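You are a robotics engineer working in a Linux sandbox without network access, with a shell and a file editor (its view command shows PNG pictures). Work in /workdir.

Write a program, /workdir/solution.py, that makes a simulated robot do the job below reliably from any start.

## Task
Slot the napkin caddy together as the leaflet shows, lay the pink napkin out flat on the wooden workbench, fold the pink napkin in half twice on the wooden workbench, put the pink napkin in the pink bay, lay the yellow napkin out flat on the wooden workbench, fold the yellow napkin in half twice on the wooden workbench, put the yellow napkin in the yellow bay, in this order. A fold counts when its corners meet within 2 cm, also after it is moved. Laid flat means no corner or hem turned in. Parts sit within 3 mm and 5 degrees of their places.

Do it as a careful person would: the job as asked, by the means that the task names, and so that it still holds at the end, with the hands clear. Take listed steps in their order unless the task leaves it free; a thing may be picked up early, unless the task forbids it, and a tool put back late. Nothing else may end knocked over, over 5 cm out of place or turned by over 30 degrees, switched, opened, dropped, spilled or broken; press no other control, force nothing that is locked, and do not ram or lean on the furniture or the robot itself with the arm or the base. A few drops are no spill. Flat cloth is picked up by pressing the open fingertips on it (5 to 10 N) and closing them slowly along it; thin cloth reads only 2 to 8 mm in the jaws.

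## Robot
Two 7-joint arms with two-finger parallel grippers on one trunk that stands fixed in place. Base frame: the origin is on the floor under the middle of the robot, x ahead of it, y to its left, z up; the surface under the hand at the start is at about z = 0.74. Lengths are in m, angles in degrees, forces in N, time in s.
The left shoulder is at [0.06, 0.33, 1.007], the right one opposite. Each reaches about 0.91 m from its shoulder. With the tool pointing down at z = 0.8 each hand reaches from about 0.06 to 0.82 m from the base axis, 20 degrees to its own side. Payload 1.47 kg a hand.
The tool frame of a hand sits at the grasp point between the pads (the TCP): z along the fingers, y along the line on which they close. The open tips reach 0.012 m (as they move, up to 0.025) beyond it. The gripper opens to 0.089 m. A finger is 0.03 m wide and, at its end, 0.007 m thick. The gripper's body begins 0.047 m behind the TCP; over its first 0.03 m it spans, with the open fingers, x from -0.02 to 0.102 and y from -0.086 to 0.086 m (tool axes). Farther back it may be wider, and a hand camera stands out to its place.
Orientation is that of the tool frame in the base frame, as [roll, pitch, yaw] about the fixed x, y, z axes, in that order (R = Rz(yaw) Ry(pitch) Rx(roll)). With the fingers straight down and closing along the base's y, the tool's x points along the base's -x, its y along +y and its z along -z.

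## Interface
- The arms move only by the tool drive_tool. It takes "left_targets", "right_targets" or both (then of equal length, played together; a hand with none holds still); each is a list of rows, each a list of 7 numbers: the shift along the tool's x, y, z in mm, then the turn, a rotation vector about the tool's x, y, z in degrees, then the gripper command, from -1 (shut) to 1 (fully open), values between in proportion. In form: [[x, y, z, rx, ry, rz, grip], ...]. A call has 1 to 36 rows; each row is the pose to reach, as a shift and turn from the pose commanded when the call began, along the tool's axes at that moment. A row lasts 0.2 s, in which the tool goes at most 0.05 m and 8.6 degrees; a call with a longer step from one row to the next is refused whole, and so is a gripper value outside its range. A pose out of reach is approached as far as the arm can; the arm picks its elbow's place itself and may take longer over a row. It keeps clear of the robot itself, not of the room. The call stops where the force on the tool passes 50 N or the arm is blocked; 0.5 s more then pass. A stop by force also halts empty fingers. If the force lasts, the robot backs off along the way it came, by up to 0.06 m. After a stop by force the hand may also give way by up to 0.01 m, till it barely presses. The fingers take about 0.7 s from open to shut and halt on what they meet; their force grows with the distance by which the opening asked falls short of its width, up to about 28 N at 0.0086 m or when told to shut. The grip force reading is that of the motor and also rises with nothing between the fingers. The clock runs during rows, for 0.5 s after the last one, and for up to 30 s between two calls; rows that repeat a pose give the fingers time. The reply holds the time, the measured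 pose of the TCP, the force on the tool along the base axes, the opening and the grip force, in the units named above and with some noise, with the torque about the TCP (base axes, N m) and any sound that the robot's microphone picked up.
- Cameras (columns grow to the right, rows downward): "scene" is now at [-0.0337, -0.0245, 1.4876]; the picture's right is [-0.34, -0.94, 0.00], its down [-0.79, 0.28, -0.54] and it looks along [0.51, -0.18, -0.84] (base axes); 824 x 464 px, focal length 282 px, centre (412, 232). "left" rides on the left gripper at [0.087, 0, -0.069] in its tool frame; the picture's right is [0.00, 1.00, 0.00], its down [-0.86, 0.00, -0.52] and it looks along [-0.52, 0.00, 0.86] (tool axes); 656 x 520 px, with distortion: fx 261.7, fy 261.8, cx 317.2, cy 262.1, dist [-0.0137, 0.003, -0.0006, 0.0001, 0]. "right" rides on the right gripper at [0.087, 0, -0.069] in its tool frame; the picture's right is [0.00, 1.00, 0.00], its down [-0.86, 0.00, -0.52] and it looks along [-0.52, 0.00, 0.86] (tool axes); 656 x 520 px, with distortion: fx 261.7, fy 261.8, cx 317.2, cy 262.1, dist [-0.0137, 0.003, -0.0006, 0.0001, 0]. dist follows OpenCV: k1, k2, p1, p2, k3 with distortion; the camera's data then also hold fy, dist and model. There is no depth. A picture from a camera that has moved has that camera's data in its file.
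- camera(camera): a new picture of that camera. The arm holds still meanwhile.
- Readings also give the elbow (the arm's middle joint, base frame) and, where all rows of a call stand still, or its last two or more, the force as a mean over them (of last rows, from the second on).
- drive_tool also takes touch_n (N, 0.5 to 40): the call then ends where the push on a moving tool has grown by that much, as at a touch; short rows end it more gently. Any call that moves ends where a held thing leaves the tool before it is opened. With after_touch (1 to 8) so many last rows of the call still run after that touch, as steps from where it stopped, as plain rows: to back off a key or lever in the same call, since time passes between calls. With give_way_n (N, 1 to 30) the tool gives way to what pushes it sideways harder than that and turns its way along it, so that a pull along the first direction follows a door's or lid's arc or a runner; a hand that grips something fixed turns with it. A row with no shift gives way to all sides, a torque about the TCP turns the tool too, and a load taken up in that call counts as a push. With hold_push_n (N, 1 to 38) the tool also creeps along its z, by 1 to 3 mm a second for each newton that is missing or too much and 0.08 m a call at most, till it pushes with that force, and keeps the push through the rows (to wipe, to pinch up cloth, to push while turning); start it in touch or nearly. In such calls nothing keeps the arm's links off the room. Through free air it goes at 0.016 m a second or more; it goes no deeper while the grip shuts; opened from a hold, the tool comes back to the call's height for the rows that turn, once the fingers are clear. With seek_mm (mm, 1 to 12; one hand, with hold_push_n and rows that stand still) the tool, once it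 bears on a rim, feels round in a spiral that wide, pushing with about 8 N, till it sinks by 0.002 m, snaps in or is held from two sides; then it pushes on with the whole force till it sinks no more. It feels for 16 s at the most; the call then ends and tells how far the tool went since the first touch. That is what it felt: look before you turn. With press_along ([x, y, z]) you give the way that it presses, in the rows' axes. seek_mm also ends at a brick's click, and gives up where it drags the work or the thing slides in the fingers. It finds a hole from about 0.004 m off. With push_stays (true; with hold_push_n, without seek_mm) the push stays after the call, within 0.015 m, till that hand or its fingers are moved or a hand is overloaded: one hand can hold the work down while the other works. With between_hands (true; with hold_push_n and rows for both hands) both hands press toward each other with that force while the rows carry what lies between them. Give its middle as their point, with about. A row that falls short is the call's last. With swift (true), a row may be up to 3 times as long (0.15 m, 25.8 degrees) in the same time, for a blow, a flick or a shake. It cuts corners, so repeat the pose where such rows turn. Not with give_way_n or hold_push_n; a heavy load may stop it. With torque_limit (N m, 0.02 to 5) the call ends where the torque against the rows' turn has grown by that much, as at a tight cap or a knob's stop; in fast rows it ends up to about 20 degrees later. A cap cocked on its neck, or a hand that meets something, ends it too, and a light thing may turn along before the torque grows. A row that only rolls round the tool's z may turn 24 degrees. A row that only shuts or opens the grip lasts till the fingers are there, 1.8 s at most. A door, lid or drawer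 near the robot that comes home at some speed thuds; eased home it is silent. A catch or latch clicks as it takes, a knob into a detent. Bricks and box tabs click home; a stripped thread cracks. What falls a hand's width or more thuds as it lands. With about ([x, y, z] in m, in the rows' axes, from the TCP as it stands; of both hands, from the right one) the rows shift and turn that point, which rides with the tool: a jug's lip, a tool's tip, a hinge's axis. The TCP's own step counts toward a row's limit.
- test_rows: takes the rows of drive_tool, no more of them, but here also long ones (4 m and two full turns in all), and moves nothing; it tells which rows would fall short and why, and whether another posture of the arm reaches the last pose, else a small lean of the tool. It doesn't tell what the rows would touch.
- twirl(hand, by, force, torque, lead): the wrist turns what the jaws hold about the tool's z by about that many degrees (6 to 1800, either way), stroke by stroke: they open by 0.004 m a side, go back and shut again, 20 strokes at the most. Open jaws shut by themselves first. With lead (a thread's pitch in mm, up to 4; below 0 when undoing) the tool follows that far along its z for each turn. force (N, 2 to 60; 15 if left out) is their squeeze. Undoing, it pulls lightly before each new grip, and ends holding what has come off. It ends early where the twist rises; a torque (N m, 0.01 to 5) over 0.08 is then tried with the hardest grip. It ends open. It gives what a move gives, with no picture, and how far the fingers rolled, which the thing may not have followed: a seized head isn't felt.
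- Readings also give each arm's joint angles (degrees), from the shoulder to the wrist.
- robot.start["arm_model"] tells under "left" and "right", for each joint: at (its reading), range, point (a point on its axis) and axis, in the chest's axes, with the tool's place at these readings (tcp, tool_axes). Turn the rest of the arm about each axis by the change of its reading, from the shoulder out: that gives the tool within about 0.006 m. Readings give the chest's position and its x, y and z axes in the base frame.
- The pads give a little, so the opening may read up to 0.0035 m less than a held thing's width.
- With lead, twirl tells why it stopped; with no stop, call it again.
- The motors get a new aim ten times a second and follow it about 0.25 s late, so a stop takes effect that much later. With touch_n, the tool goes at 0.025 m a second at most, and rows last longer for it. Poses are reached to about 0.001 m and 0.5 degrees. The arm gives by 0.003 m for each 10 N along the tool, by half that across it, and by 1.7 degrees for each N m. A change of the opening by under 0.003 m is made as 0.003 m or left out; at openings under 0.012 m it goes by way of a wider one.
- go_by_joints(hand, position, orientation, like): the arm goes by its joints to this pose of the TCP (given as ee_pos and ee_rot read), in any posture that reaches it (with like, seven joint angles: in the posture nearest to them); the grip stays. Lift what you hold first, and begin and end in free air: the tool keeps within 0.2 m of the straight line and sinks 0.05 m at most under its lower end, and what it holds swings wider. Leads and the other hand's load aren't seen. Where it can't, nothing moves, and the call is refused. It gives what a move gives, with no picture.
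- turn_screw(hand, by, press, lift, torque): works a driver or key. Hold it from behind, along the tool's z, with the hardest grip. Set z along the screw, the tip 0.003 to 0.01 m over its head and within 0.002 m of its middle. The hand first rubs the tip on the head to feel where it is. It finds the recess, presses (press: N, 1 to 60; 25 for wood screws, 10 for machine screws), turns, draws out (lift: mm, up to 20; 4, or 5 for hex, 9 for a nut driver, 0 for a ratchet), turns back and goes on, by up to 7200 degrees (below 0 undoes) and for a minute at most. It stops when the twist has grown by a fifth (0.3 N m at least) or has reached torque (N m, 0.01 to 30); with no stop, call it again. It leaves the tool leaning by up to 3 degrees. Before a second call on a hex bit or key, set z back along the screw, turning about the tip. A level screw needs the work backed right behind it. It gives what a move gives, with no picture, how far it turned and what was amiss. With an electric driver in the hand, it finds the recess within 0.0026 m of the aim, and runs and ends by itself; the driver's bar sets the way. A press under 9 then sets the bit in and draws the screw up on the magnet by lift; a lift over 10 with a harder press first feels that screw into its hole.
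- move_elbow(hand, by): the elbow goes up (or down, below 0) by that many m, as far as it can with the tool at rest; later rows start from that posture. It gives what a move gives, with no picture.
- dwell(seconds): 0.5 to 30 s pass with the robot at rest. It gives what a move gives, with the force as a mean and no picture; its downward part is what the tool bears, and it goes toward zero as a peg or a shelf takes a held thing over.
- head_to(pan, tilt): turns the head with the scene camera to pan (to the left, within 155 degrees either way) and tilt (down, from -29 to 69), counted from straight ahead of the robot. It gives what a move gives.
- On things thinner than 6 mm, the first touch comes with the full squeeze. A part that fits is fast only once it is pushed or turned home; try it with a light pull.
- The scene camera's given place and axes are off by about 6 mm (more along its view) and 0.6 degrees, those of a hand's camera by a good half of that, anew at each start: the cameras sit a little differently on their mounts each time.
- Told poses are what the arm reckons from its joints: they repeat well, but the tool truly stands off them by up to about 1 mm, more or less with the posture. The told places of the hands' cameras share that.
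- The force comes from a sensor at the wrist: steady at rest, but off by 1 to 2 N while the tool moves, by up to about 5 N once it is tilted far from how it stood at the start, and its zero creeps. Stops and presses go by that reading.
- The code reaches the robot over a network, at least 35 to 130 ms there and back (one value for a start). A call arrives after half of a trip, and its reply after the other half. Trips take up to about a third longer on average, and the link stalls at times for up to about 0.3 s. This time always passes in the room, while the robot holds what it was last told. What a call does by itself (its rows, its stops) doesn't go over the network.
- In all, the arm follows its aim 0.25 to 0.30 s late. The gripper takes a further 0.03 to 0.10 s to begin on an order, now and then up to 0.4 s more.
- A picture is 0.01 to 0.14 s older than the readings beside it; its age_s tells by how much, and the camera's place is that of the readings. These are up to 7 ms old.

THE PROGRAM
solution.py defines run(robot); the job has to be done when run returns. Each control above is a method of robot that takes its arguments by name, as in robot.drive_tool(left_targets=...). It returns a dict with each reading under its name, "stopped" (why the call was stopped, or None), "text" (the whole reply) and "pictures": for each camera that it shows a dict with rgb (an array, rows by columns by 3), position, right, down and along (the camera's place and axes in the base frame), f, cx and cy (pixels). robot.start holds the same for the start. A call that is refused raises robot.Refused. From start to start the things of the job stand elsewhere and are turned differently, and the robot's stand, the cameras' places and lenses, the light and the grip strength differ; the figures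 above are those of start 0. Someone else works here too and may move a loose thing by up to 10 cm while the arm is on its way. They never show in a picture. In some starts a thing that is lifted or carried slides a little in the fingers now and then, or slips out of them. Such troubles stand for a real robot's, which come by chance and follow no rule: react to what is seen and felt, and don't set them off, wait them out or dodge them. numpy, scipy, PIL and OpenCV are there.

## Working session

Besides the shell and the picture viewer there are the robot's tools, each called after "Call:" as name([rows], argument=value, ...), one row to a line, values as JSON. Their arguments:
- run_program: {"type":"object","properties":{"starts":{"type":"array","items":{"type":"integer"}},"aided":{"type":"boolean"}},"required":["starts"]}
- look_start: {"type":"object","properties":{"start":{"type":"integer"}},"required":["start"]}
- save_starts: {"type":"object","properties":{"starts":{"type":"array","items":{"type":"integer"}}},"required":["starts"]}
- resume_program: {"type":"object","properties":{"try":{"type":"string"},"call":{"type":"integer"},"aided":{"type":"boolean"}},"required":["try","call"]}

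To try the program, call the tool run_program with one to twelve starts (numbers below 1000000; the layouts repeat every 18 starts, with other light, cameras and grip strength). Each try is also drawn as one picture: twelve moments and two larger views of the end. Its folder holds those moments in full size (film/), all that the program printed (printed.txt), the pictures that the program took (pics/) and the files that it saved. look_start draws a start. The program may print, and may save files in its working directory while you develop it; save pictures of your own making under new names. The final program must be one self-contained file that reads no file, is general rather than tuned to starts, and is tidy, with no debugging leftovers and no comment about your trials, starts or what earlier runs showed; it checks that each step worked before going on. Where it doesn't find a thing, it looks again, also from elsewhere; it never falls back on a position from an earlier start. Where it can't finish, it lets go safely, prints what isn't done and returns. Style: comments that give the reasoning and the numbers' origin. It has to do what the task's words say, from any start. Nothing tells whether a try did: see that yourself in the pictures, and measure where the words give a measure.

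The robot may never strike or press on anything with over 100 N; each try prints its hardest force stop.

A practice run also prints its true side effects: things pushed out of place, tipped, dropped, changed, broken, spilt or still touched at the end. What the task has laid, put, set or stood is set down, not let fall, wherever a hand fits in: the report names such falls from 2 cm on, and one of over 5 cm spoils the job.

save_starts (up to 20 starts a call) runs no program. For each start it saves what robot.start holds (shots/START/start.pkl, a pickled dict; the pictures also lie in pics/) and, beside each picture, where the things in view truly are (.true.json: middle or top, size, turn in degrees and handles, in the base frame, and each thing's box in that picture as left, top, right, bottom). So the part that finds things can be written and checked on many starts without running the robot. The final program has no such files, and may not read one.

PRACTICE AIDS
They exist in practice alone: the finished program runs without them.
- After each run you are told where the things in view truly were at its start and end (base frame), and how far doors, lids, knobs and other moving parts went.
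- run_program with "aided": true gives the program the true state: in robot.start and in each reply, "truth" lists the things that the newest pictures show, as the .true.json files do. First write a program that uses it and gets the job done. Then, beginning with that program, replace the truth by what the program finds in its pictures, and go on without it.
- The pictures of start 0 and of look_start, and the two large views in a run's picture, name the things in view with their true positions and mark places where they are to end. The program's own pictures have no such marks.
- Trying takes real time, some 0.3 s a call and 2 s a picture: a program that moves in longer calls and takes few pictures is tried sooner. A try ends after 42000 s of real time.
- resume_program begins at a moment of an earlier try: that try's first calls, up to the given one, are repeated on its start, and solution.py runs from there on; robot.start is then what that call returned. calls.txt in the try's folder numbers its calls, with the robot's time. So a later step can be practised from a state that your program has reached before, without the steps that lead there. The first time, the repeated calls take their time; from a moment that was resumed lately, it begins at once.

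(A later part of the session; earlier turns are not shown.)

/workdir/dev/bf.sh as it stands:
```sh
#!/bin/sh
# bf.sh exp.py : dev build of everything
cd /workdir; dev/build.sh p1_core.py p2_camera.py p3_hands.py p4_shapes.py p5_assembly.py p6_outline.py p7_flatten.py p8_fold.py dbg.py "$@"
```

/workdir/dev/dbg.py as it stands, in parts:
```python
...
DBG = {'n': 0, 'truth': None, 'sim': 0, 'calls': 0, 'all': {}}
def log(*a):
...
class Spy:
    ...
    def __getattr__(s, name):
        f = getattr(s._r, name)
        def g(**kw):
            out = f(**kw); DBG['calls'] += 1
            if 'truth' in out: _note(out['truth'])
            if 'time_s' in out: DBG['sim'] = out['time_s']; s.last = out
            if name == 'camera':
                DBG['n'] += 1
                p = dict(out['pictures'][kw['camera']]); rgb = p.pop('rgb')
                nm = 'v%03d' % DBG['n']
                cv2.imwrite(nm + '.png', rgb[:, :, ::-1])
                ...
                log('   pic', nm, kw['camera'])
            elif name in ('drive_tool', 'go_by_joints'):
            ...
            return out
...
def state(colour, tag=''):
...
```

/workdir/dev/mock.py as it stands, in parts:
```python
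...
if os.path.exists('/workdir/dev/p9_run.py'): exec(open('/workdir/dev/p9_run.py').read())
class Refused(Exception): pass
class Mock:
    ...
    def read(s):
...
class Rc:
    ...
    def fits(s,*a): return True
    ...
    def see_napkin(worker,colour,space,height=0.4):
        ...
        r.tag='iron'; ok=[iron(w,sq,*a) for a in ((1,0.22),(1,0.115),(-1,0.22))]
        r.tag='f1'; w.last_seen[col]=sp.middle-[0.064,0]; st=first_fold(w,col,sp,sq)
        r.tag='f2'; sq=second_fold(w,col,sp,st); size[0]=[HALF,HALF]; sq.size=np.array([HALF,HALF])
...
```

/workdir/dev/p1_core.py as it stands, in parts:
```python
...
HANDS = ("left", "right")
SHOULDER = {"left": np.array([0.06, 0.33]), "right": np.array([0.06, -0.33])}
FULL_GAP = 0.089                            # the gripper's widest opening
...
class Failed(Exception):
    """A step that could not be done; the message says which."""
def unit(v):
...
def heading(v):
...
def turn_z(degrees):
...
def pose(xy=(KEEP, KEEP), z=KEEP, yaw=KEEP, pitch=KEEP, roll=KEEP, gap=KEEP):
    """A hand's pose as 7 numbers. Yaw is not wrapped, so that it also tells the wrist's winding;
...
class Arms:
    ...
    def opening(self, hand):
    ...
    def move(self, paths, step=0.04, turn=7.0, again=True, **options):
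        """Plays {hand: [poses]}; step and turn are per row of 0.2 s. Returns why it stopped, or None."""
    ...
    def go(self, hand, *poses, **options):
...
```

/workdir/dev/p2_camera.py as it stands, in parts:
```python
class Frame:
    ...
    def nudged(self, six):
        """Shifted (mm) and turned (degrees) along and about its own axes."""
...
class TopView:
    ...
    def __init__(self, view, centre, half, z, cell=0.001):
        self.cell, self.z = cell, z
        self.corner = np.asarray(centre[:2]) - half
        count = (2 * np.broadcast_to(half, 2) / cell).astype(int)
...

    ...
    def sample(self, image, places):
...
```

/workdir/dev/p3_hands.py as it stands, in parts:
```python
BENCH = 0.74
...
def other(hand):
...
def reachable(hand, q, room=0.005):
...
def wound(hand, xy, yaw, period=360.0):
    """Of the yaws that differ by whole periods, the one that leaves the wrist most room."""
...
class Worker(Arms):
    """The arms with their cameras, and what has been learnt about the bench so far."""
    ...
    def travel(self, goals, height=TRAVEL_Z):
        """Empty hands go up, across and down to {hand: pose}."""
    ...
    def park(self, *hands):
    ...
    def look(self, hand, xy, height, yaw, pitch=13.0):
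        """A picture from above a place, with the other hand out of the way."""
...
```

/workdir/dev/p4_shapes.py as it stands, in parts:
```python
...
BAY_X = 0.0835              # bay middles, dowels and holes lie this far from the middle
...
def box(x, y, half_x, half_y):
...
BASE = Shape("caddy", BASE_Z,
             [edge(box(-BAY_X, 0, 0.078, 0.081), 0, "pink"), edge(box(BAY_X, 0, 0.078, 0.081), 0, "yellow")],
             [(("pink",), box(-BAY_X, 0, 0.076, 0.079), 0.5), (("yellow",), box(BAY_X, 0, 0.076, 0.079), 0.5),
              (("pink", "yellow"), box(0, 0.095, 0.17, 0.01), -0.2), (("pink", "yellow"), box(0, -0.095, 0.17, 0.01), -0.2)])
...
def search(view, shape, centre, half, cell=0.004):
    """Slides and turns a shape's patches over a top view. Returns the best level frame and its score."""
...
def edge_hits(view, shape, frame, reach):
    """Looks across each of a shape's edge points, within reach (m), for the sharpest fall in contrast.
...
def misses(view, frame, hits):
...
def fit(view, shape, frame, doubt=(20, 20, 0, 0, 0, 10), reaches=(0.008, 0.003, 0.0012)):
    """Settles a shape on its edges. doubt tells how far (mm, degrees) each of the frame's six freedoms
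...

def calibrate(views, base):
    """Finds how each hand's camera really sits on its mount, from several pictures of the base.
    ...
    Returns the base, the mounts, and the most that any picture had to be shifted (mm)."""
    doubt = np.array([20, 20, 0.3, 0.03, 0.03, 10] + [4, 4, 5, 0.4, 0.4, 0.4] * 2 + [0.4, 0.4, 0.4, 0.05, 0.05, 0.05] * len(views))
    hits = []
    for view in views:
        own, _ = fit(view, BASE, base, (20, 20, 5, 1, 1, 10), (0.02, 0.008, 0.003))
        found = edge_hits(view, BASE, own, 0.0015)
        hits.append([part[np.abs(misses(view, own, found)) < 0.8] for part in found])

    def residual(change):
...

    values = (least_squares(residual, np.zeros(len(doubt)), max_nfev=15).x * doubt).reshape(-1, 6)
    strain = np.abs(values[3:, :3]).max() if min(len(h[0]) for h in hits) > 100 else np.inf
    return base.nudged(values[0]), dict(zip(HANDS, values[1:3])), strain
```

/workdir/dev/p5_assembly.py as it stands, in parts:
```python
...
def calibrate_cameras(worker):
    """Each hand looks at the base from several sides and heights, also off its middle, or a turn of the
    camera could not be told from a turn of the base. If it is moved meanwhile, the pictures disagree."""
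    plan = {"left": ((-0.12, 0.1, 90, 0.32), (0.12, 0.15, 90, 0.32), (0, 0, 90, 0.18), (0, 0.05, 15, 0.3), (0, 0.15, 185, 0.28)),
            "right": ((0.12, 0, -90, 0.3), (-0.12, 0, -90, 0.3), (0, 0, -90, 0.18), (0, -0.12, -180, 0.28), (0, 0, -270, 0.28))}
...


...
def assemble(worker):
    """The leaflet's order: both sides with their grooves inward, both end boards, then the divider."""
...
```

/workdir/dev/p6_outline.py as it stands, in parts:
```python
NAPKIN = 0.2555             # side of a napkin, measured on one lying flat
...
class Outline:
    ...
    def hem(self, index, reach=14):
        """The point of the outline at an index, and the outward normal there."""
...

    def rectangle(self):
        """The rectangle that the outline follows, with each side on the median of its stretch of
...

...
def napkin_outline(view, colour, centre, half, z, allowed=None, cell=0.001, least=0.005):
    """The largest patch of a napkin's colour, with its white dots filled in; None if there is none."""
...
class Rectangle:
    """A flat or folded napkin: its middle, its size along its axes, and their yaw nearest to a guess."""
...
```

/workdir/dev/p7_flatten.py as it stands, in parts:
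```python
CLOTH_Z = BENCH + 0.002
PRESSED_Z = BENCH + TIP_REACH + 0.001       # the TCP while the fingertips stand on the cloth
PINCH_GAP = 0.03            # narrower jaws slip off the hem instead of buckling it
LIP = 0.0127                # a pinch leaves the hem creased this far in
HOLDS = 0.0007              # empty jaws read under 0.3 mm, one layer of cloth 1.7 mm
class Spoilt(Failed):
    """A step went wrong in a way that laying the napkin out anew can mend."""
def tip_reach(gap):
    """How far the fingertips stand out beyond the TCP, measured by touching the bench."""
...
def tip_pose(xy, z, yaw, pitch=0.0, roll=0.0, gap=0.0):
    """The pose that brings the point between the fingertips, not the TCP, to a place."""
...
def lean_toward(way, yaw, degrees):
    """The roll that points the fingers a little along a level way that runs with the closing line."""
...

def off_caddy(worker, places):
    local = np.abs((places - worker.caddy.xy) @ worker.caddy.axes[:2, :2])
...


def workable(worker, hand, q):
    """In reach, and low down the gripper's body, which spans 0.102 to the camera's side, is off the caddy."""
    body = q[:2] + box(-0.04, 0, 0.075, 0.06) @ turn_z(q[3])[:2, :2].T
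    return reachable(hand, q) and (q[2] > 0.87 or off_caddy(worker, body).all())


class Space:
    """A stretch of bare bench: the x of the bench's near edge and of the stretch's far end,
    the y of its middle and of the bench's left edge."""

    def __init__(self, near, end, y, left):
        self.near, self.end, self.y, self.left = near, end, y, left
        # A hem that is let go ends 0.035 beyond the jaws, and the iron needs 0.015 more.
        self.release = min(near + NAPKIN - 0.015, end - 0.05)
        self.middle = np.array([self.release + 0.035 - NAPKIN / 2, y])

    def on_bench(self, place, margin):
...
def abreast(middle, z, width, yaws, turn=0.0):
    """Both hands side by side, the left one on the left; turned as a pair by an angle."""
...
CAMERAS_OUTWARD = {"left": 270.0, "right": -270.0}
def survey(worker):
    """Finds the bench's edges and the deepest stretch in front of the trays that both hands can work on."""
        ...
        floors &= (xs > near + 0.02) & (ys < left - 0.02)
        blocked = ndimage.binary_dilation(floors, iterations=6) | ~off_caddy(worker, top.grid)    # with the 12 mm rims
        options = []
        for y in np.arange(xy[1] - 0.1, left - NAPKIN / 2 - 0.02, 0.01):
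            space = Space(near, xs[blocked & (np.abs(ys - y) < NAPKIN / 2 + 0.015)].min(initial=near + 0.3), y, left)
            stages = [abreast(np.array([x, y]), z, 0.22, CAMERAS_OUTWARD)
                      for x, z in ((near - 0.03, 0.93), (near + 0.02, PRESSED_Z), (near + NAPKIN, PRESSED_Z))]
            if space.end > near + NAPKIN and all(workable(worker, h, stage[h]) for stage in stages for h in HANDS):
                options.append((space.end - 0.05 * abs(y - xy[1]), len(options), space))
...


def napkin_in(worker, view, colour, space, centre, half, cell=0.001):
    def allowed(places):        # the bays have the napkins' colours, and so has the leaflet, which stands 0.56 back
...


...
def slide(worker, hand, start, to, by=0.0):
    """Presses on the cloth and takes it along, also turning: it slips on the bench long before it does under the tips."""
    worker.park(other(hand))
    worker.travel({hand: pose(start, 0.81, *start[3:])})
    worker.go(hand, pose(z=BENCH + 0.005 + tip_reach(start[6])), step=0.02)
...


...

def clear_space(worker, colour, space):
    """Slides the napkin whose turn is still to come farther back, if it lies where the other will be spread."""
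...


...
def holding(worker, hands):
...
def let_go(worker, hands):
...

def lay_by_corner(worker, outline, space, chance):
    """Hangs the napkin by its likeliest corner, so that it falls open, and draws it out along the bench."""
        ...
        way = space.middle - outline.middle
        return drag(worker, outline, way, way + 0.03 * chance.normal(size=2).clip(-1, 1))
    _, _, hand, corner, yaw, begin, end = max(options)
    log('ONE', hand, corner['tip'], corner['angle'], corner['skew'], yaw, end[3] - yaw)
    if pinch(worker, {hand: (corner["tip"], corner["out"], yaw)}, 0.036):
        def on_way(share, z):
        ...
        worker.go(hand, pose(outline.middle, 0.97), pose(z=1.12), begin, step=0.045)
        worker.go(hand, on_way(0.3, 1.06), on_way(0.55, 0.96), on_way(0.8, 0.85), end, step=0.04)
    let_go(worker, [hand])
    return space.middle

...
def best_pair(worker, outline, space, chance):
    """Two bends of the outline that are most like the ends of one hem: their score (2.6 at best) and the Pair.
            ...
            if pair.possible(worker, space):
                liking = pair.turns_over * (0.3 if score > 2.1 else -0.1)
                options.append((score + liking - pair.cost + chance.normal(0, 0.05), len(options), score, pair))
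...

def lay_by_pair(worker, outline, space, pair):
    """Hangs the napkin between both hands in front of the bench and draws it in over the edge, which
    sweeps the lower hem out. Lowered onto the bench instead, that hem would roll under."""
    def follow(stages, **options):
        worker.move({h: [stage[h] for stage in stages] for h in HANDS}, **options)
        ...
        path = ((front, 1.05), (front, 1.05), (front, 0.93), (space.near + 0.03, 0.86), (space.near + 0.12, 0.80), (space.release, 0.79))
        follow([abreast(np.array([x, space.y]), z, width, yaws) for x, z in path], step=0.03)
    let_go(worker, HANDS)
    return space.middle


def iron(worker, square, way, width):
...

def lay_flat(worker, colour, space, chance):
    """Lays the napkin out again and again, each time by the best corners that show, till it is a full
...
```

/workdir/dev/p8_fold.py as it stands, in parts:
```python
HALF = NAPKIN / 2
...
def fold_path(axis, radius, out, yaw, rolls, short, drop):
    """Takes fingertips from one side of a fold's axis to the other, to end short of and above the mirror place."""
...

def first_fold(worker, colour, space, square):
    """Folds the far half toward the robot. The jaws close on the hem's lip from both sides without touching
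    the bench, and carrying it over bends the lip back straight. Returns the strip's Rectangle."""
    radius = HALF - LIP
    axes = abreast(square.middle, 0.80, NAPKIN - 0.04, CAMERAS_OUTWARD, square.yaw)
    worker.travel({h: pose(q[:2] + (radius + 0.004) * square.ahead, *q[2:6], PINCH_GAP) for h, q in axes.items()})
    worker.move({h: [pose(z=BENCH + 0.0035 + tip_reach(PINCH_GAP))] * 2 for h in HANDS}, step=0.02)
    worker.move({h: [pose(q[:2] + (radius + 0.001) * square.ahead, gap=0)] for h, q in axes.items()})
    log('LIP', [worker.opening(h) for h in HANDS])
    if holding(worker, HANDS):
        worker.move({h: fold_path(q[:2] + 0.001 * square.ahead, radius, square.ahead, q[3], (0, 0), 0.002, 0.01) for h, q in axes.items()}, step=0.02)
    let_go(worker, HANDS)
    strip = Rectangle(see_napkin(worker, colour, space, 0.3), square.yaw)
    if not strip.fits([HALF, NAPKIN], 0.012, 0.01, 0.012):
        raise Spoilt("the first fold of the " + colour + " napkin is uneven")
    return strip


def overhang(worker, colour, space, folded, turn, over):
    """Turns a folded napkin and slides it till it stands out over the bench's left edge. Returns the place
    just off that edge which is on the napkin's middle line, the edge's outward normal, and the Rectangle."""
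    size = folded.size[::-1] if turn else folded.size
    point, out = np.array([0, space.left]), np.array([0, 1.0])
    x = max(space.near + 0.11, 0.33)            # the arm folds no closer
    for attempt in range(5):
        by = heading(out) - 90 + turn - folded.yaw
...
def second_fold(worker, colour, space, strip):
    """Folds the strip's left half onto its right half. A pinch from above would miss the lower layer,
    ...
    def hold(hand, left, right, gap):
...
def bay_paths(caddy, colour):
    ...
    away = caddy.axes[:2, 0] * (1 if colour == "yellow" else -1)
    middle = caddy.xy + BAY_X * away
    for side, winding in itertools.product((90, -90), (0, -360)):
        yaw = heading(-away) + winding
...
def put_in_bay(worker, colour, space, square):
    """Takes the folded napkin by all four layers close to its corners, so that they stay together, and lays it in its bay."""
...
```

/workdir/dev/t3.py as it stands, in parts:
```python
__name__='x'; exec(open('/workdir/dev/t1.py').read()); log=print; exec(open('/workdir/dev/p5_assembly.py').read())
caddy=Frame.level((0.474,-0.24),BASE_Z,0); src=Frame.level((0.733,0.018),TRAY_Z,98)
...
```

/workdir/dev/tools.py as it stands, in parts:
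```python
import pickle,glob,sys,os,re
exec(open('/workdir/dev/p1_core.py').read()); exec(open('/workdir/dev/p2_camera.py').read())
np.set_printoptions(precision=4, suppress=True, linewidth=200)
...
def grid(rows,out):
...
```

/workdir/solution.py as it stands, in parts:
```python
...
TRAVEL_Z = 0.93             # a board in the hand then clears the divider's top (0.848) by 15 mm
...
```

View /workdir/dev/v.png

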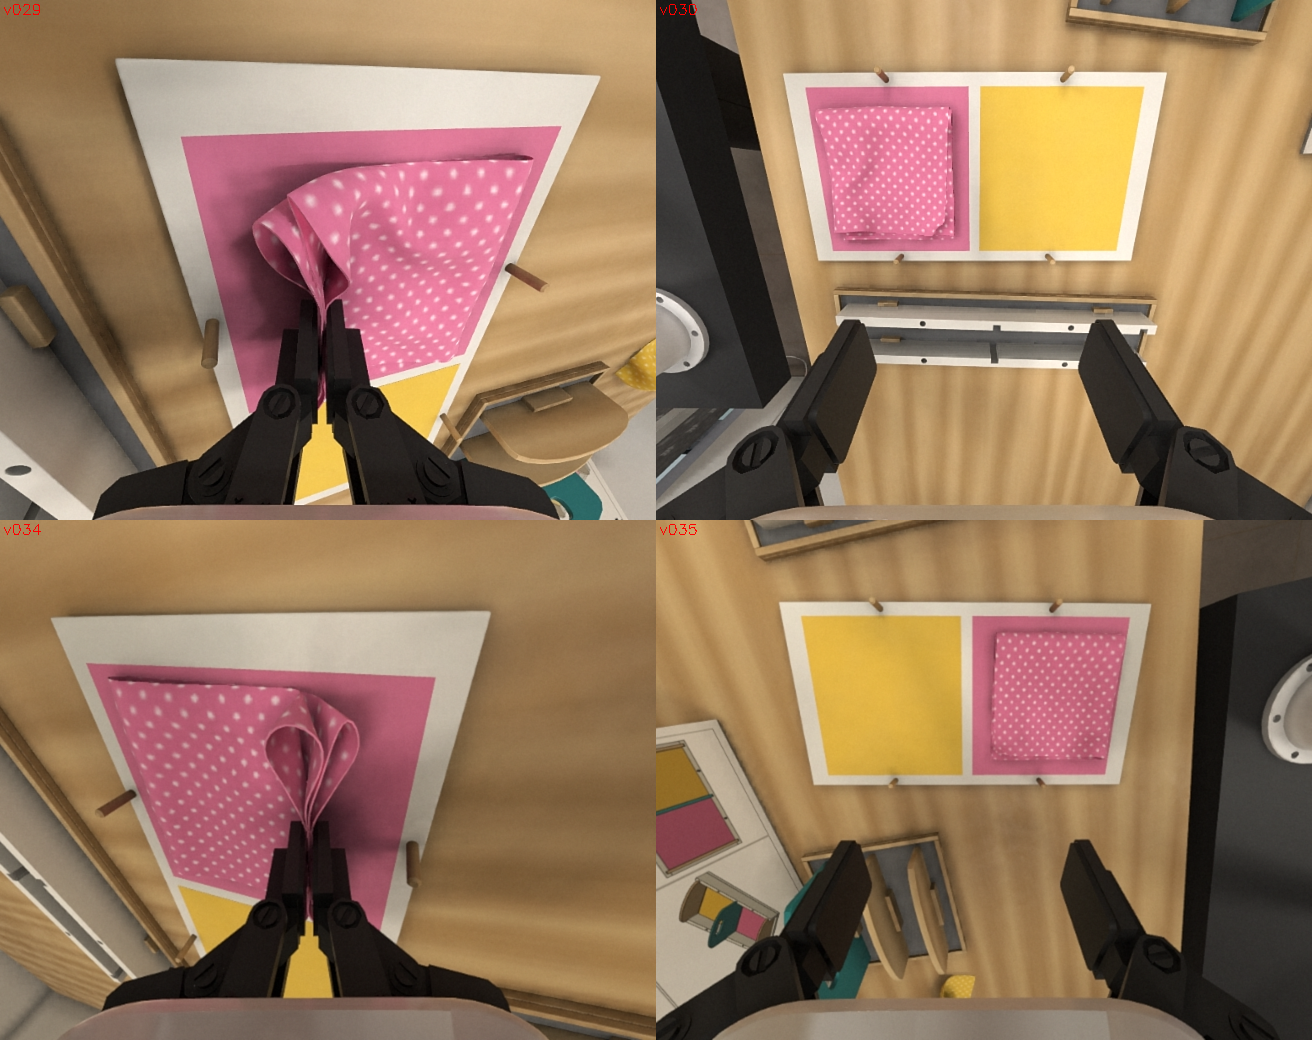

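```bash
cd /workdir && cp -r dev dev_backup_050 && python3 - <<'EOF'
import re
p='dev/p7_flatten.py'; s=open(p).read()

def swap(name, new, s):
    """replace top-level def/class name by new text"""
    m=re.search(r'^(def|class) '+name+r'\b.*?(?=^\S|\Z)', s[s.index(('def ' if 'def '+name+'(' in s else 'class ')+name):], re.S|re.M)
    a=s.index(('def '+name+'(') if 'def '+name+'(' in s else 'class '+name)
    rest=s[a:]; m=re.search(r'\n\n\n(?=\S)',rest)
    b=a+m.start() if m else len(s.rstrip('\n'))
    return s[:a]+new.strip('\n')+s[b:]

s=swap('off_caddy','''
def off_caddy(worker, places, half=(0.19, 0.1)):
    return (np.abs((places - worker.caddy.xy) @ worker.caddy.axes[:2, :2]) > half).any(-1)
''',s)
s=swap('workable','''
def workable(worker, hand, q):
    """In reach, with the fingers beside the caddy. The gripper's body, which spans 0.102 to the camera's
    side and begins 0.07 above the tips, clears the sides, but not the end boards' arches or the divider."""
    turn = turn_z(q[3])[:2, :2].T
    fingers = q[:2] + box(0, 0, 0.02, 0.03) @ turn
    body = q[:2] + np.mgrid[-0.115:0.04:0.015, -0.06:0.07:0.015].reshape(2, -1).T @ turn
    clear = off_caddy(worker, fingers).all() and all(off_caddy(worker, body, half).all() for half in ((0.18, 0.065), (0.015, 0.1)))
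    return reachable(hand, q, -0.005) and (q[2] > 0.87 or clear)
''',s)
s=s.replace('''        # A hem that is let go ends 0.035 beyond the jaws, and the iron needs 0.015 more.
        self.release = min(near + NAPKIN - 0.015, end - 0.05)''','''        # A hem that is let go ends up to 0.035 beyond the jaws.
        self.release = min(near + NAPKIN - 0.015, end - 0.04)''')
s=s.replace('''iterations=6) | ~off_caddy(worker, top.grid)    # with the 12 mm rims''','''iterations=11) | ~off_caddy(worker, top.grid)    # rims and what they hide''')
s=s.replace("for y in np.arange(xy[1] - 0.1, left","for y in np.arange(xy[1] - 0.04, left")
s=s.replace("(near + 0.02, PRESSED_Z), (near + NAPKIN, PRESSED_Z))]","(near + 0.035, PRESSED_Z), (near + NAPKIN, PRESSED_Z))]")
s=s.replace("if space.end > near + NAPKIN and all","if space.end > near + NAPKIN - 0.005 and all")

s=swap('napkin_in','''
def napkin_in(worker, view, colour, space, centre, half, cell=0.001, least=0.005):
    def allowed(places):        # the bays have the napkins' colours, and so has the leaflet, which stands 0.56 back
        return off_caddy(worker, places) & (places[..., 0] < space.near + 0.55)
    return napkin_outline(view, colour, centre, half, CLOTH_Z, allowed, cell, least)
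''',s)

s=swap('clear_space','''
def clear_space(worker, colour, later, space):
    """Parts two napkins that touch, since a pinch would take both, and slides the one whose turn is
    still to come behind the stretch where the other will be spread."""
    for _ in range(6):
        behind = see_napkin(worker, later, space)
        front = behind.points[:, 0].min()
        if behind.touches(napkin_in(worker, behind.top.view, colour, space, behind.middle, 0.3, least=0.001)):
            outline = see_napkin(worker, colour, space)
            way = unit(unit(outline.middle - behind.middle) + 3 * (space.middle - outline.middle))
            worker.last_seen[colour] = drag(worker, space, outline, way, 0.07 * way)
        elif front < space.release + 0.04:
            worker.last_seen[later] = drag(worker, space, behind, np.array([-1, 0]), np.array([space.release + 0.075 - front, 0]))
        else:
            return


def see_alone(worker, colour, later, space):
    """A napkin's outline, with the other one out of its way."""
    outline = see_napkin(worker, colour, space)
    behind = later and napkin_in(worker, outline.top.view, later, space, outline.middle, 0.3, least=0.001)
    if behind and (behind.touches(outline, 0.006) or behind.points[:, 0].min() < space.release + 0.03):
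        clear_space(worker, colour, later, space)
        return see_napkin(worker, colour, space)
    return outline
''',s)

s=swap('drag','''
def drag(worker, space, outline, way, by):
    """Slides a crumpled napkin by a shift, with the shut fingertips on its farthest part along a way."""
    inner = outline.top.grid[ndimage.binary_erosion(outline.mask, iterations=14)]
    for place in inner[np.argsort(-inner @ way)][::200]:
        goal = np.clip(place + by, [space.near + 0.03, -np.inf], [np.inf, space.left - 0.03])
        for hand in sorted(HANDS, key=lambda h: np.linalg.norm(SHOULDER[h] - place)):
            start = pose(place, PRESSED_Z, wound(hand, place, 180, 180), 0, 0, 0)
            if space.on_bench(place, 0.02) and workable(worker, hand, start) and workable(worker, hand, pose(goal, *start[2:])):
                log('DRAG', hand, place, by)
                slide(worker, hand, start, goal)
                return outline.middle + goal - place
    raise Failed("no hand reaches a napkin")
''',s)

s=swap('pinch','''
def pinch(worker, spots, span=PINCH_GAP):
    """Each hand takes a loop of cloth at its {hand: (place on the edge, outward normal, yaw)}. The outer
    finger starts beside the cloth and sweeps in while the inner one stays, so that nothing is dragged.
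    The hand leans so that the outer tip is the lower one; level, it may skim over the hem. The jaws
    close in small steps, since the push is not kept up while they move."""
    empty = sorted(spots, key=lambda h: h in worker.parked)
    for wide, lean, push in ((span, 2, 10), (span + 0.012, 0, 12)):
        starts = {}
        for h in empty:
            place, out, yaw = spots[h]
            starts[h] = tip_pose(place - (wide / 2 - 0.002) * out, 0.775, yaw, 0, lean_toward(-out, yaw, lean), wide)
        worker.travel(starts)
        worker.move({h: [pose(z=BENCH + 0.003 + tip_reach(wide))] for h in empty}, step=0.02)
        gaps = [wide, wide, *np.linspace(wide, 0.013, 6)[1:], 0, 0]
        worker.move({h: [pose(starts[h][:2] - (wide - g) / 2 * spots[h][1], gap=g) for g in gaps] for h in empty}, hold_push_n=push)
        worker.move({h: [pose(z=0.785, roll=0), pose()] for h in empty})
        log('PINCH', lean, [worker.opening(h) for h in spots])
        empty = [h for h in empty if worker.opening(h) < HOLDS]
        if not empty:
            return True
    return False
''',s)
s=s.replace('''        return drag(worker, outline, way, way + 0.03 * chance.normal(size=2).clip(-1, 1))''','''        worker.last_seen[colour] = drag(worker, space, outline, way, way + 0.03 * chance.normal(size=2).clip(-1, 1))
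        return''')
s=s.replace("def lay_by_corner(worker, outline, space, chance):","def lay_by_corner(worker, colour, space, outline, chance):")
s=s.replace('''    if pinch(worker, {hand: (corner["tip"]''','''    worker.park(other(hand))
    if pinch(worker, {hand: (corner["tip"]''')
s=s.replace('''end, step=0.04)
    let_go(worker, [hand])
    return space.middle''','''end, step=0.04)
        worker.last_seen[colour] = space.middle
    let_go(worker, [hand])''')
s=s.replace("(0.3 if score > 2.1 else -0.1)","(0.6 if score > 2.1 else -0.1)")
s=s.replace("def lay_by_pair(worker, outline, space, pair):","def lay_by_pair(worker, colour, space, outline, pair):")
s=s.replace('''Lowered onto the bench instead, that hem would roll under."""''','''Lowered onto the bench instead, that hem would roll under.
    Returns whether both hands kept their hold."""''')
s=s.replace('''for x, z in path], step=0.03)
    let_go(worker, HANDS)
    return space.middle''','''for x, z in path], step=0.03)
        worker.last_seen[colour] = space.middle
    held = holding(worker, HANDS)
    let_go(worker, HANDS)
    return held''')
s=swap('iron','''
def iron(worker, place, out):
    """Strokes the hem at a place outward: one fingertip holds the cloth 44 mm inside it, and the other,
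    which bears less, pushes over what stands up."""
    inner = place - 0.044 * out
    for hand in HANDS:
        yaws = sorted((wound(hand, inner, heading(out) + side) for side in (90, -90)), key=lambda y: abs(y - worker.aim[hand][3]))
        for yaw in yaws:
            start = tip_pose(inner, 0.775, yaw, 0, lean_toward(out, yaw, 1.5))
            stroke = [pose(start[:2] + gap / 2 * out, BENCH + 0.003 + tip_reach(gap), *start[3:6], gap)
                      for gap in (0, 0, 0, *np.linspace(0.013, 0.06, 6))]
            if workable(worker, hand, stroke[0]) and workable(worker, hand, stroke[-1]):
                worker.park(other(hand))
                worker.travel({hand: start}, 0.85)
                worker.go(hand, stroke[0], step=0.02)
                worker.go(hand, *stroke[1:], hold_push_n=4)
                worker.go(hand, pose(z=0.85))
                log('IRON', hand, place, out)
                return


def strokes(square, again):
    """Where to iron, as (place on the cloth, way outward): the ends of the far hem, which the jaws have
    just creased, and the near corners, which they creased before. If that was not enough, all corners
    and the hems across which the napkin is still short."""
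    ahead, left = square.ahead, square.left
    corners = [(square.middle, unit(way * ahead + side * left)) for way in (-1, 1) for side in (1, -1)]
    if not again:
        return corners[:2] + [(square.middle + 0.105 * side * left, ahead) for side in (-1, 1)]
    short = [axes for axes, size in zip(((ahead, left), (left, ahead)), square.size) if size < NAPKIN - 0.007 or square.dent > 0.007]
    return corners + [(square.middle + aside * way * along, way * out) for out, along in short for way in (-1, 1) for aside in (-0.09, 0, 0.09)]


def smooth_out(worker, colour, space, outline):
    """Irons a napkin that lies open. Returns its Rectangle if it then is a full square, else None."""
    square = Rectangle(outline, 0)
    for again in (False, True):
        if not square.fits(NAPKIN, 0.03, 0.01, 0.03):
            break
        # The fingers need 0.033 beyond the far hem's crease, and both hands work best square to the robot.
        crowded = square.middle[0] + square.size[0] / 2 - again * LIP + 0.033 - space.end
        if crowded > 0.004 or abs(square.yaw) > 8:
            start = pose(square.middle, 0, wound("left", square.middle, square.yaw, 180), 0, 0, FULL_GAP)
            slide(worker, "left", start, square.middle - [max(crowded, 0), 0], -square.yaw)
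            outline = see_napkin(worker, colour, space)
            square = Rectangle(outline, 0)
        for start, out in strokes(square, again):
            iron(worker, outline.leaves(start, out), out)
        outline = see_napkin(worker, colour, space)
        square = Rectangle(outline, 0)
        # A hem or corner that is turned in takes a whole lip's width, 12 mm, off the outline.
        if square.fits(NAPKIN, 0.008, 0.006, 0.008):
            return square
    return None
''',s)
s=swap('lay_flat','''
def lay_flat(worker, colour, later, space, chance):
    """Lays the napkin out again and again, each time by the best corners that show, till it is a full
    square. Returns its Rectangle; the far hem is then left with a low lip that points outward."""
    by_corner = turned_over = False
    for _ in range(16):
        outline = see_alone(worker, colour, later, space)
        if turned_over and Rectangle(outline, 0).fits(NAPKIN, 0.03, 0.01, 0.03):
            square = smooth_out(worker, colour, space, outline)
            if square:
                return square
            outline = see_alone(worker, colour, later, space)
        score, pair = best_pair(worker, outline, space, chance)
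        log('PAIR', score)
        by_corner = pair is None or score < (0.3 if by_corner else 2.0 if outline.area < 0.42 * NAPKIN ** 2 else 0.9)
        if by_corner:
            lay_by_corner(worker, colour, space, outline, chance)
        turned_over = not by_corner and lay_by_pair(worker, colour, space, outline, pair) and pair.turns_over
    raise Failed("the " + colour + " napkin could not be laid flat")
''',s)
open(p,'w').write(s)

p='dev/p6_outline.py'; s=open(p).read()
s=s.replace('''    def rectangle(self):''','''    def leaves(self, start, out):
        """Where a straight way from inside leaves the cloth."""
        way = start + np.arange(0, 0.25, 0.001)[:, None] * out
        return way[(self.top.sample(self.mask, way) > 0.5).argmin()]

    def touches(self, outline, within=0.015):
        return outline is not None and cKDTree(self.points).query(outline.points)[0].min() < within

    def rectangle(self):''')
open(p,'w').write(s)
p='dev/p2_camera.py'; s=open(p).read()
s=s.replace("        self.cell, self.z = cell, z\n","        self.view, self.cell, self.z = view, cell, z\n")
open(p,'w').write(s)

p='dev/p8_fold.py'; s=open(p).read()
s=swap('first_fold','''
def first_fold(worker, colour, space, square):
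    """Folds the far half toward the robot. The jaws close on the hem's lip from both sides without touching
    the bench, and carrying it over bends the lip back straight. Where the hem lies too flat for that,
    it is pinched up, and the crease is ironed afterwards. Returns the strip's Rectangle."""
    ahead, crease = square.ahead, HALF - LIP
    axes = abreast(square.middle + 0.001 * ahead, 0.80, NAPKIN - 0.04, CAMERAS_OUTWARD, square.yaw)
    worker.travel({h: pose(q[:2] + (crease + 0.003) * ahead, *q[2:6], PINCH_GAP) for h, q in axes.items()})
    worker.move({h: [pose(z=BENCH + 0.0025 + tip_reach(PINCH_GAP))] * 2 for h in HANDS}, step=0.02)
    worker.move({h: [pose(q[:2] + crease * ahead, gap=0)] for h, q in axes.items()})
    log('LIP', [worker.opening(h) for h in HANDS])
    lipless = {h: (q[:2] + (square.size[0] / 2 - 0.001) * ahead, ahead, q[3]) for h, q in axes.items() if not holding(worker, [h])}
    if not lipless or pinch(worker, lipless):
        worker.move({h: fold_path(q[:2], (worker.aim[h][:2] - q[:2]) @ ahead, ahead, q[3], (0, 0), 0.002, 0.01)
                     for h, q in axes.items()}, step=0.02)
        worker.last_seen[colour] = square.middle - HALF / 2 * ahead
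    folded = holding(worker, HANDS)
    let_go(worker, HANDS)
    for h in lipless if folded else ():
        iron(worker, axes[h][:2] - (HALF - 0.012) * ahead, -ahead)
    strip = Rectangle(see_napkin(worker, colour, space, 0.3), square.yaw)
    if not strip.fits([HALF, NAPKIN], 0.012, 0.01, 0.012):
        raise Spoilt("the first fold of the " + colour + " napkin is uneven")
    return strip
''',s)
s=s.replace("    middle = caddy.xy + BAY_X * away\n","    middle = caddy.xy + (BAY_X - 0.006) * away          # the napkin is held 6 mm beside its middle\n")
open(p,'w').write(s)

p='dev/p4_shapes.py'; s=open(p).read()
s=s.replace('''    doubt = np.array([20, 20, 0.3, 0.03, 0.03, 10] + [4, 4, 5, 0.4, 0.4, 0.4] * 2 + [0.4, 0.4, 0.4, 0.05, 0.05, 0.05] * len(views))
    hits = []
    for view in views:
        own, _ = fit(view, BASE, base, (20, 20, 5, 1, 1, 10), (0.02, 0.008, 0.003))
        found = edge_hits(view, BASE, own, 0.0015)
        hits.append([part[np.abs(misses(view, own, found)) < 0.8] for part in found])
''','''    views, hits = [], []
    for view in pictures:
        own, _ = fit(view, BASE, base, (20, 20, 5, 1, 1, 10), (0.02, 0.008, 0.003))
        found = edge_hits(view, BASE, own, 0.0015)
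        good = np.abs(misses(view, own, found)) < 0.8
        if good.sum() > 100:            # a third of the base's edge points
            views.append(view)
            hits.append([part[good] for part in found])
    if min(sum(view.camera == h for view in views) for h in HANDS) < 4:
        return base, None, np.inf
    doubt = np.array([20, 20, 0.3, 0.03, 0.03, 10] + [4, 4, 5, 0.4, 0.4, 0.4] * 2 + [0.4, 0.4, 0.4, 0.05, 0.05, 0.05] * len(views))
''').replace("def calibrate(views, base):","def calibrate(pictures, base):")
s=s.replace('''    strain = np.abs(values[3:, :3]).max() if min(len(h[0]) for h in hits) > 100 else np.inf
    return base.nudged(values[0]), dict(zip(HANDS, values[1:3])), strain''','''    return base.nudged(values[0]), dict(zip(HANDS, values[1:3])), np.abs(values[3:, :3]).max()''')
open(p,'w').write(s)
p='dev/p5_assembly.py'; s=open(p).read()
s=s.replace("(0.12, 0.15, 90, 0.32)","(0.12, 0.12, 90, 0.32)")
open(p,'w').write(s)
EOF
cat > dev/p9_run.py <<'EOF'


def stow_napkin(worker, colour, later, done):
    """One napkin's three steps. After a step that went wrong it is laid out anew."""
    chance = np.random.default_rng(0)           # breaks ties, so that a grip that failed is not repeated for ever
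    space = survey(worker)
    if later:
        clear_space(worker, colour, later, space)
    for _ in range(5):
        try:
            square = lay_flat(worker, colour, later, space, chance)
            state(colour, 'FLAT')
            strip = first_fold(worker, colour, space, square)
            state(colour, 'FOLD1')
            square = second_fold(worker, colour, space, strip)
            state(colour, 'FOLD2')
            put_in_bay(worker, colour, space, square)
            look_into_bay(worker, colour)
            state(colour, 'INBAY')
            return
        except Spoilt as trouble:
            log('SPOILT', trouble)
            reason = trouble
    raise Failed(reason)


def look_into_bay(worker, colour):
    xy = worker.caddy.out([BAY_X if colour == "yellow" else -BAY_X, 0, 0])[:2]
    worker.look("right", xy, 0.3, wound("right", xy, worker.caddy.yaw + 90, 180))


def run(robot):
    robot = Spy(robot)
    worker = Worker(robot)
    try:
        calibrate_cameras(worker)
        if ASSEMBLE:
            assemble(worker)
        for colour, later in ORDER:
            DBG['colour'] = colour
            stow_napkin(worker, colour, later, None)
    except Failed as trouble:
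        log('FAILED', trouble)
        print("Not done:", trouble)
    DBG['limit'] = 1e9
    worker.park(*HANDS)
EOF
cat > dev/exp12.py <<'EOF'
ASSEMBLE=True; ORDER=[('pink','yellow'),('yellow',None)]; DBG['limit']=2200
EOF
python3 - <<'EOF'
p='/workdir/dev/dbg.py'; s=open(p).read()
s=s.replace("        def g(**kw):\n","        def g(**kw):\n            if name == 'camera' and DBG['sim'] > DBG.get('limit', 1e9): raise Failed('dev time limit')\n")
open(p,'w').write(s)
EOF
sed -i 's/p8_fold.py dbg.py/p8_fold.py p9_run.py dbg.py/' dev/bf.sh
sed -i "s/r.tag='iron'; ok=.*/r.tag='iron'; n0=len(LOGS); [iron(w,st+o*(HALF*1.41 if abs(o[0]*o[1])>0.1 else HALF),o) for st,o in strokes(sq,False)]; ok=[l[1][0] for l in LOGS[n0:] if l[0]=='IRON']/; s/^class Refused/LOGS=[]; log=lambda *a:LOGS.append(a)\nclass Refused/" dev/mock.py
python3 dev/mock.py 2>&1 | cut -c1-260
```

```text
0 0 ['l', 'l', 'l', 'l'] {('baypink', 'right', 'wrist'): (np.float64(-9.421), array([   0.395,   -0.345,    0.88 , -360.   ,    0.   ,   16.   ,    0.028])), ('iron', 'right', 'wrist'): (np.float64(-9.421), array([   0.395,   -0.345,    0.93 , -360.   ,    0. 
1 0 ['l', 'l', 'l', 'l'] {('baypink', 'right', 'wrist'): (np.float64(-12.835), array([  0.395,  -0.335,   0.88 ,   0.   ,   0.   , -16.   ,   0.028])), ('iron', 'right', 'wrist'): (np.float64(-12.835), array([  0.395,  -0.335,   0.93 ,   0.   ,   0.   , -16.  
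2 0 ['l', 'l', 'l', 'l'] {}
3 0 ['l', 'l', 'l', 'l'] {}
4 -2 ['l', 'l', 'l', 'l'] {('baypink', 'right', 'wrist'): (np.float64(-5.294), array([  0.459,  -0.297,   0.88 ,  -2.   ,   0.   , -16.   ,   0.028])), ('iron', 'right', 'wrist'): (np.float64(-5.294), array([  0.459,  -0.297,   0.93 ,  -2.   ,   0.   , -16.   
5 0 ['l', 'l', 'l', 'l'] {('baypink', 'right', 'wrist'): (np.float64(-12.835), array([  0.395,  -0.335,   0.88 ,   0.   ,   0.   , -16.   ,   0.028])), ('iron', 'right', 'wrist'): (np.float64(-12.835), array([  0.395,  -0.335,   0.93 ,   0.   ,   0.   , -16.  
6 0 ['l', 'l', 'l', 'l'] {('baypink', 'right', 'wrist'): (np.float64(-12.835), array([  0.395,  -0.335,   0.88 ,   0.   ,   0.   , -16.   ,   0.028])), ('iron', 'right', 'wrist'): (np.float64(-12.835), array([  0.395,  -0.335,   0.93 ,   0.   ,   0.   , -16.  
7 0 ['l', 'l', 'l', 'l'] {('baypink', 'right', 'wrist'): (np.float64(-4.342), array([  0.395,  -0.285,   0.88 ,   0.   ,   0.   , -16.   ,   0.028])), ('iron', 'right', 'wrist'): (np.float64(-4.342), array([  0.395,  -0.285,   0.93 ,   0.   ,   0.   , -16.   ,
8 -5 ['l', 'l', 'l', 'l'] {}
9 2 ['l', 'l', 'l', 'l'] {('baypink', 'right', 'wrist'): (np.float64(-6.583), array([  0.478,  -0.276,   0.786,   2.   ,   0.   , -16.   ,   0.   ])), ('iron', 'right', 'wrist'): (np.float64(-6.583), array([  0.478,  -0.276,   0.905,   2.   ,   0.   , -16.   ,
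10 0 ['l', 'l', 'l', 'l'] {('baypink', 'right', 'wrist'): (np.float64(-3.021), array([  0.346,  -0.285,   0.88 ,   0.   ,   0.   , -16.   ,   0.028])), ('iron', 'right', 'wrist'): (np.float64(-3.021), array([  0.346,  -0.285,   0.93 ,   0.   ,   0.   , -16.   
11 183 ['l', 'l', 'l', 'l'] {('bayyellow', 'right', 'wrist'): (np.float64(-16.06), array([  0.324,  -0.335,   0.88 ,   3.   ,   0.   , -16.   ,   0.028]))}
12 -12 ['l', 'l', 'l', 'l'] {('baypink', 'right', 'wrist'): (np.float64(-19.381), array([   0.382,   -0.356,    0.786, -372.   ,    0.   ,   16.   ,    0.   ])), ('iron', 'right', 'wrist'): (np.float64(-19.381), array([   0.382,   -0.356,    0.905, -372.   ,  
13 0 ['l', 'l', 'l', 'l'] {}
14 0 ['l', 'l', 'l', 'l'] {('baypink', 'right', 'wrist'): (np.float64(-5.326), array([  0.446,  -0.285,   0.786,   0.   ,   0.   , -16.   ,   0.   ])), ('iron', 'right', 'wrist'): (np.float64(-5.326), array([  0.446,  -0.285,   0.905,   0.   ,   0.   , -16.   
15 0 ['l', 'l', 'l', 'l'] {('baypink', 'right', 'wrist'): (np.float64(-12.835), array([  0.395,  -0.335,   0.88 ,   0.   ,   0.   , -16.   ,   0.028])), ('iron', 'right', 'wrist'): (np.float64(-12.835), array([  0.395,  -0.335,   0.93 ,   0.   ,   0.   , -16. 
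16 0 ['l', 'l', 'l', 'l'] {('baypink', 'right', 'wrist'): (np.float64(-3.021), array([  0.346,  -0.285,   0.88 ,   0.   ,   0.   , -16.   ,   0.028])), ('iron', 'right', 'wrist'): (np.float64(-3.021), array([  0.346,  -0.285,   0.93 ,   0.   ,   0.   , -16.   
17 0 ['l', 'l', 'l', 'l'] {('baypink', 'right', 'wrist'): (np.float64(-3.021), array([  0.346,  -0.285,   0.88 ,   0.   ,   0.   , -16.   ,   0.028])), ('iron', 'right', 'wrist'): (np.float64(-3.021), array([  0.346,  -0.285,   0.93 ,   0.   ,   0.   , -16.   
```

```bash
cd /workdir && python3 - <<'EOF'
p='/workdir/dev/p7_flatten.py'; s=open(p).read()
s=s.replace("worker.travel({hand: start}, 0.85)","worker.travel({hand: start})").replace('''                worker.go(hand, pose(z=0.85))
                log('IRON\'''','''                worker.go(hand, pose(z=TRAVEL_Z))
                log('IRON\'''')
open(p,'w').write(s)
EOF
dev/bf.sh exp12.py && grep -c "" solution.py
```

```text
1769
```

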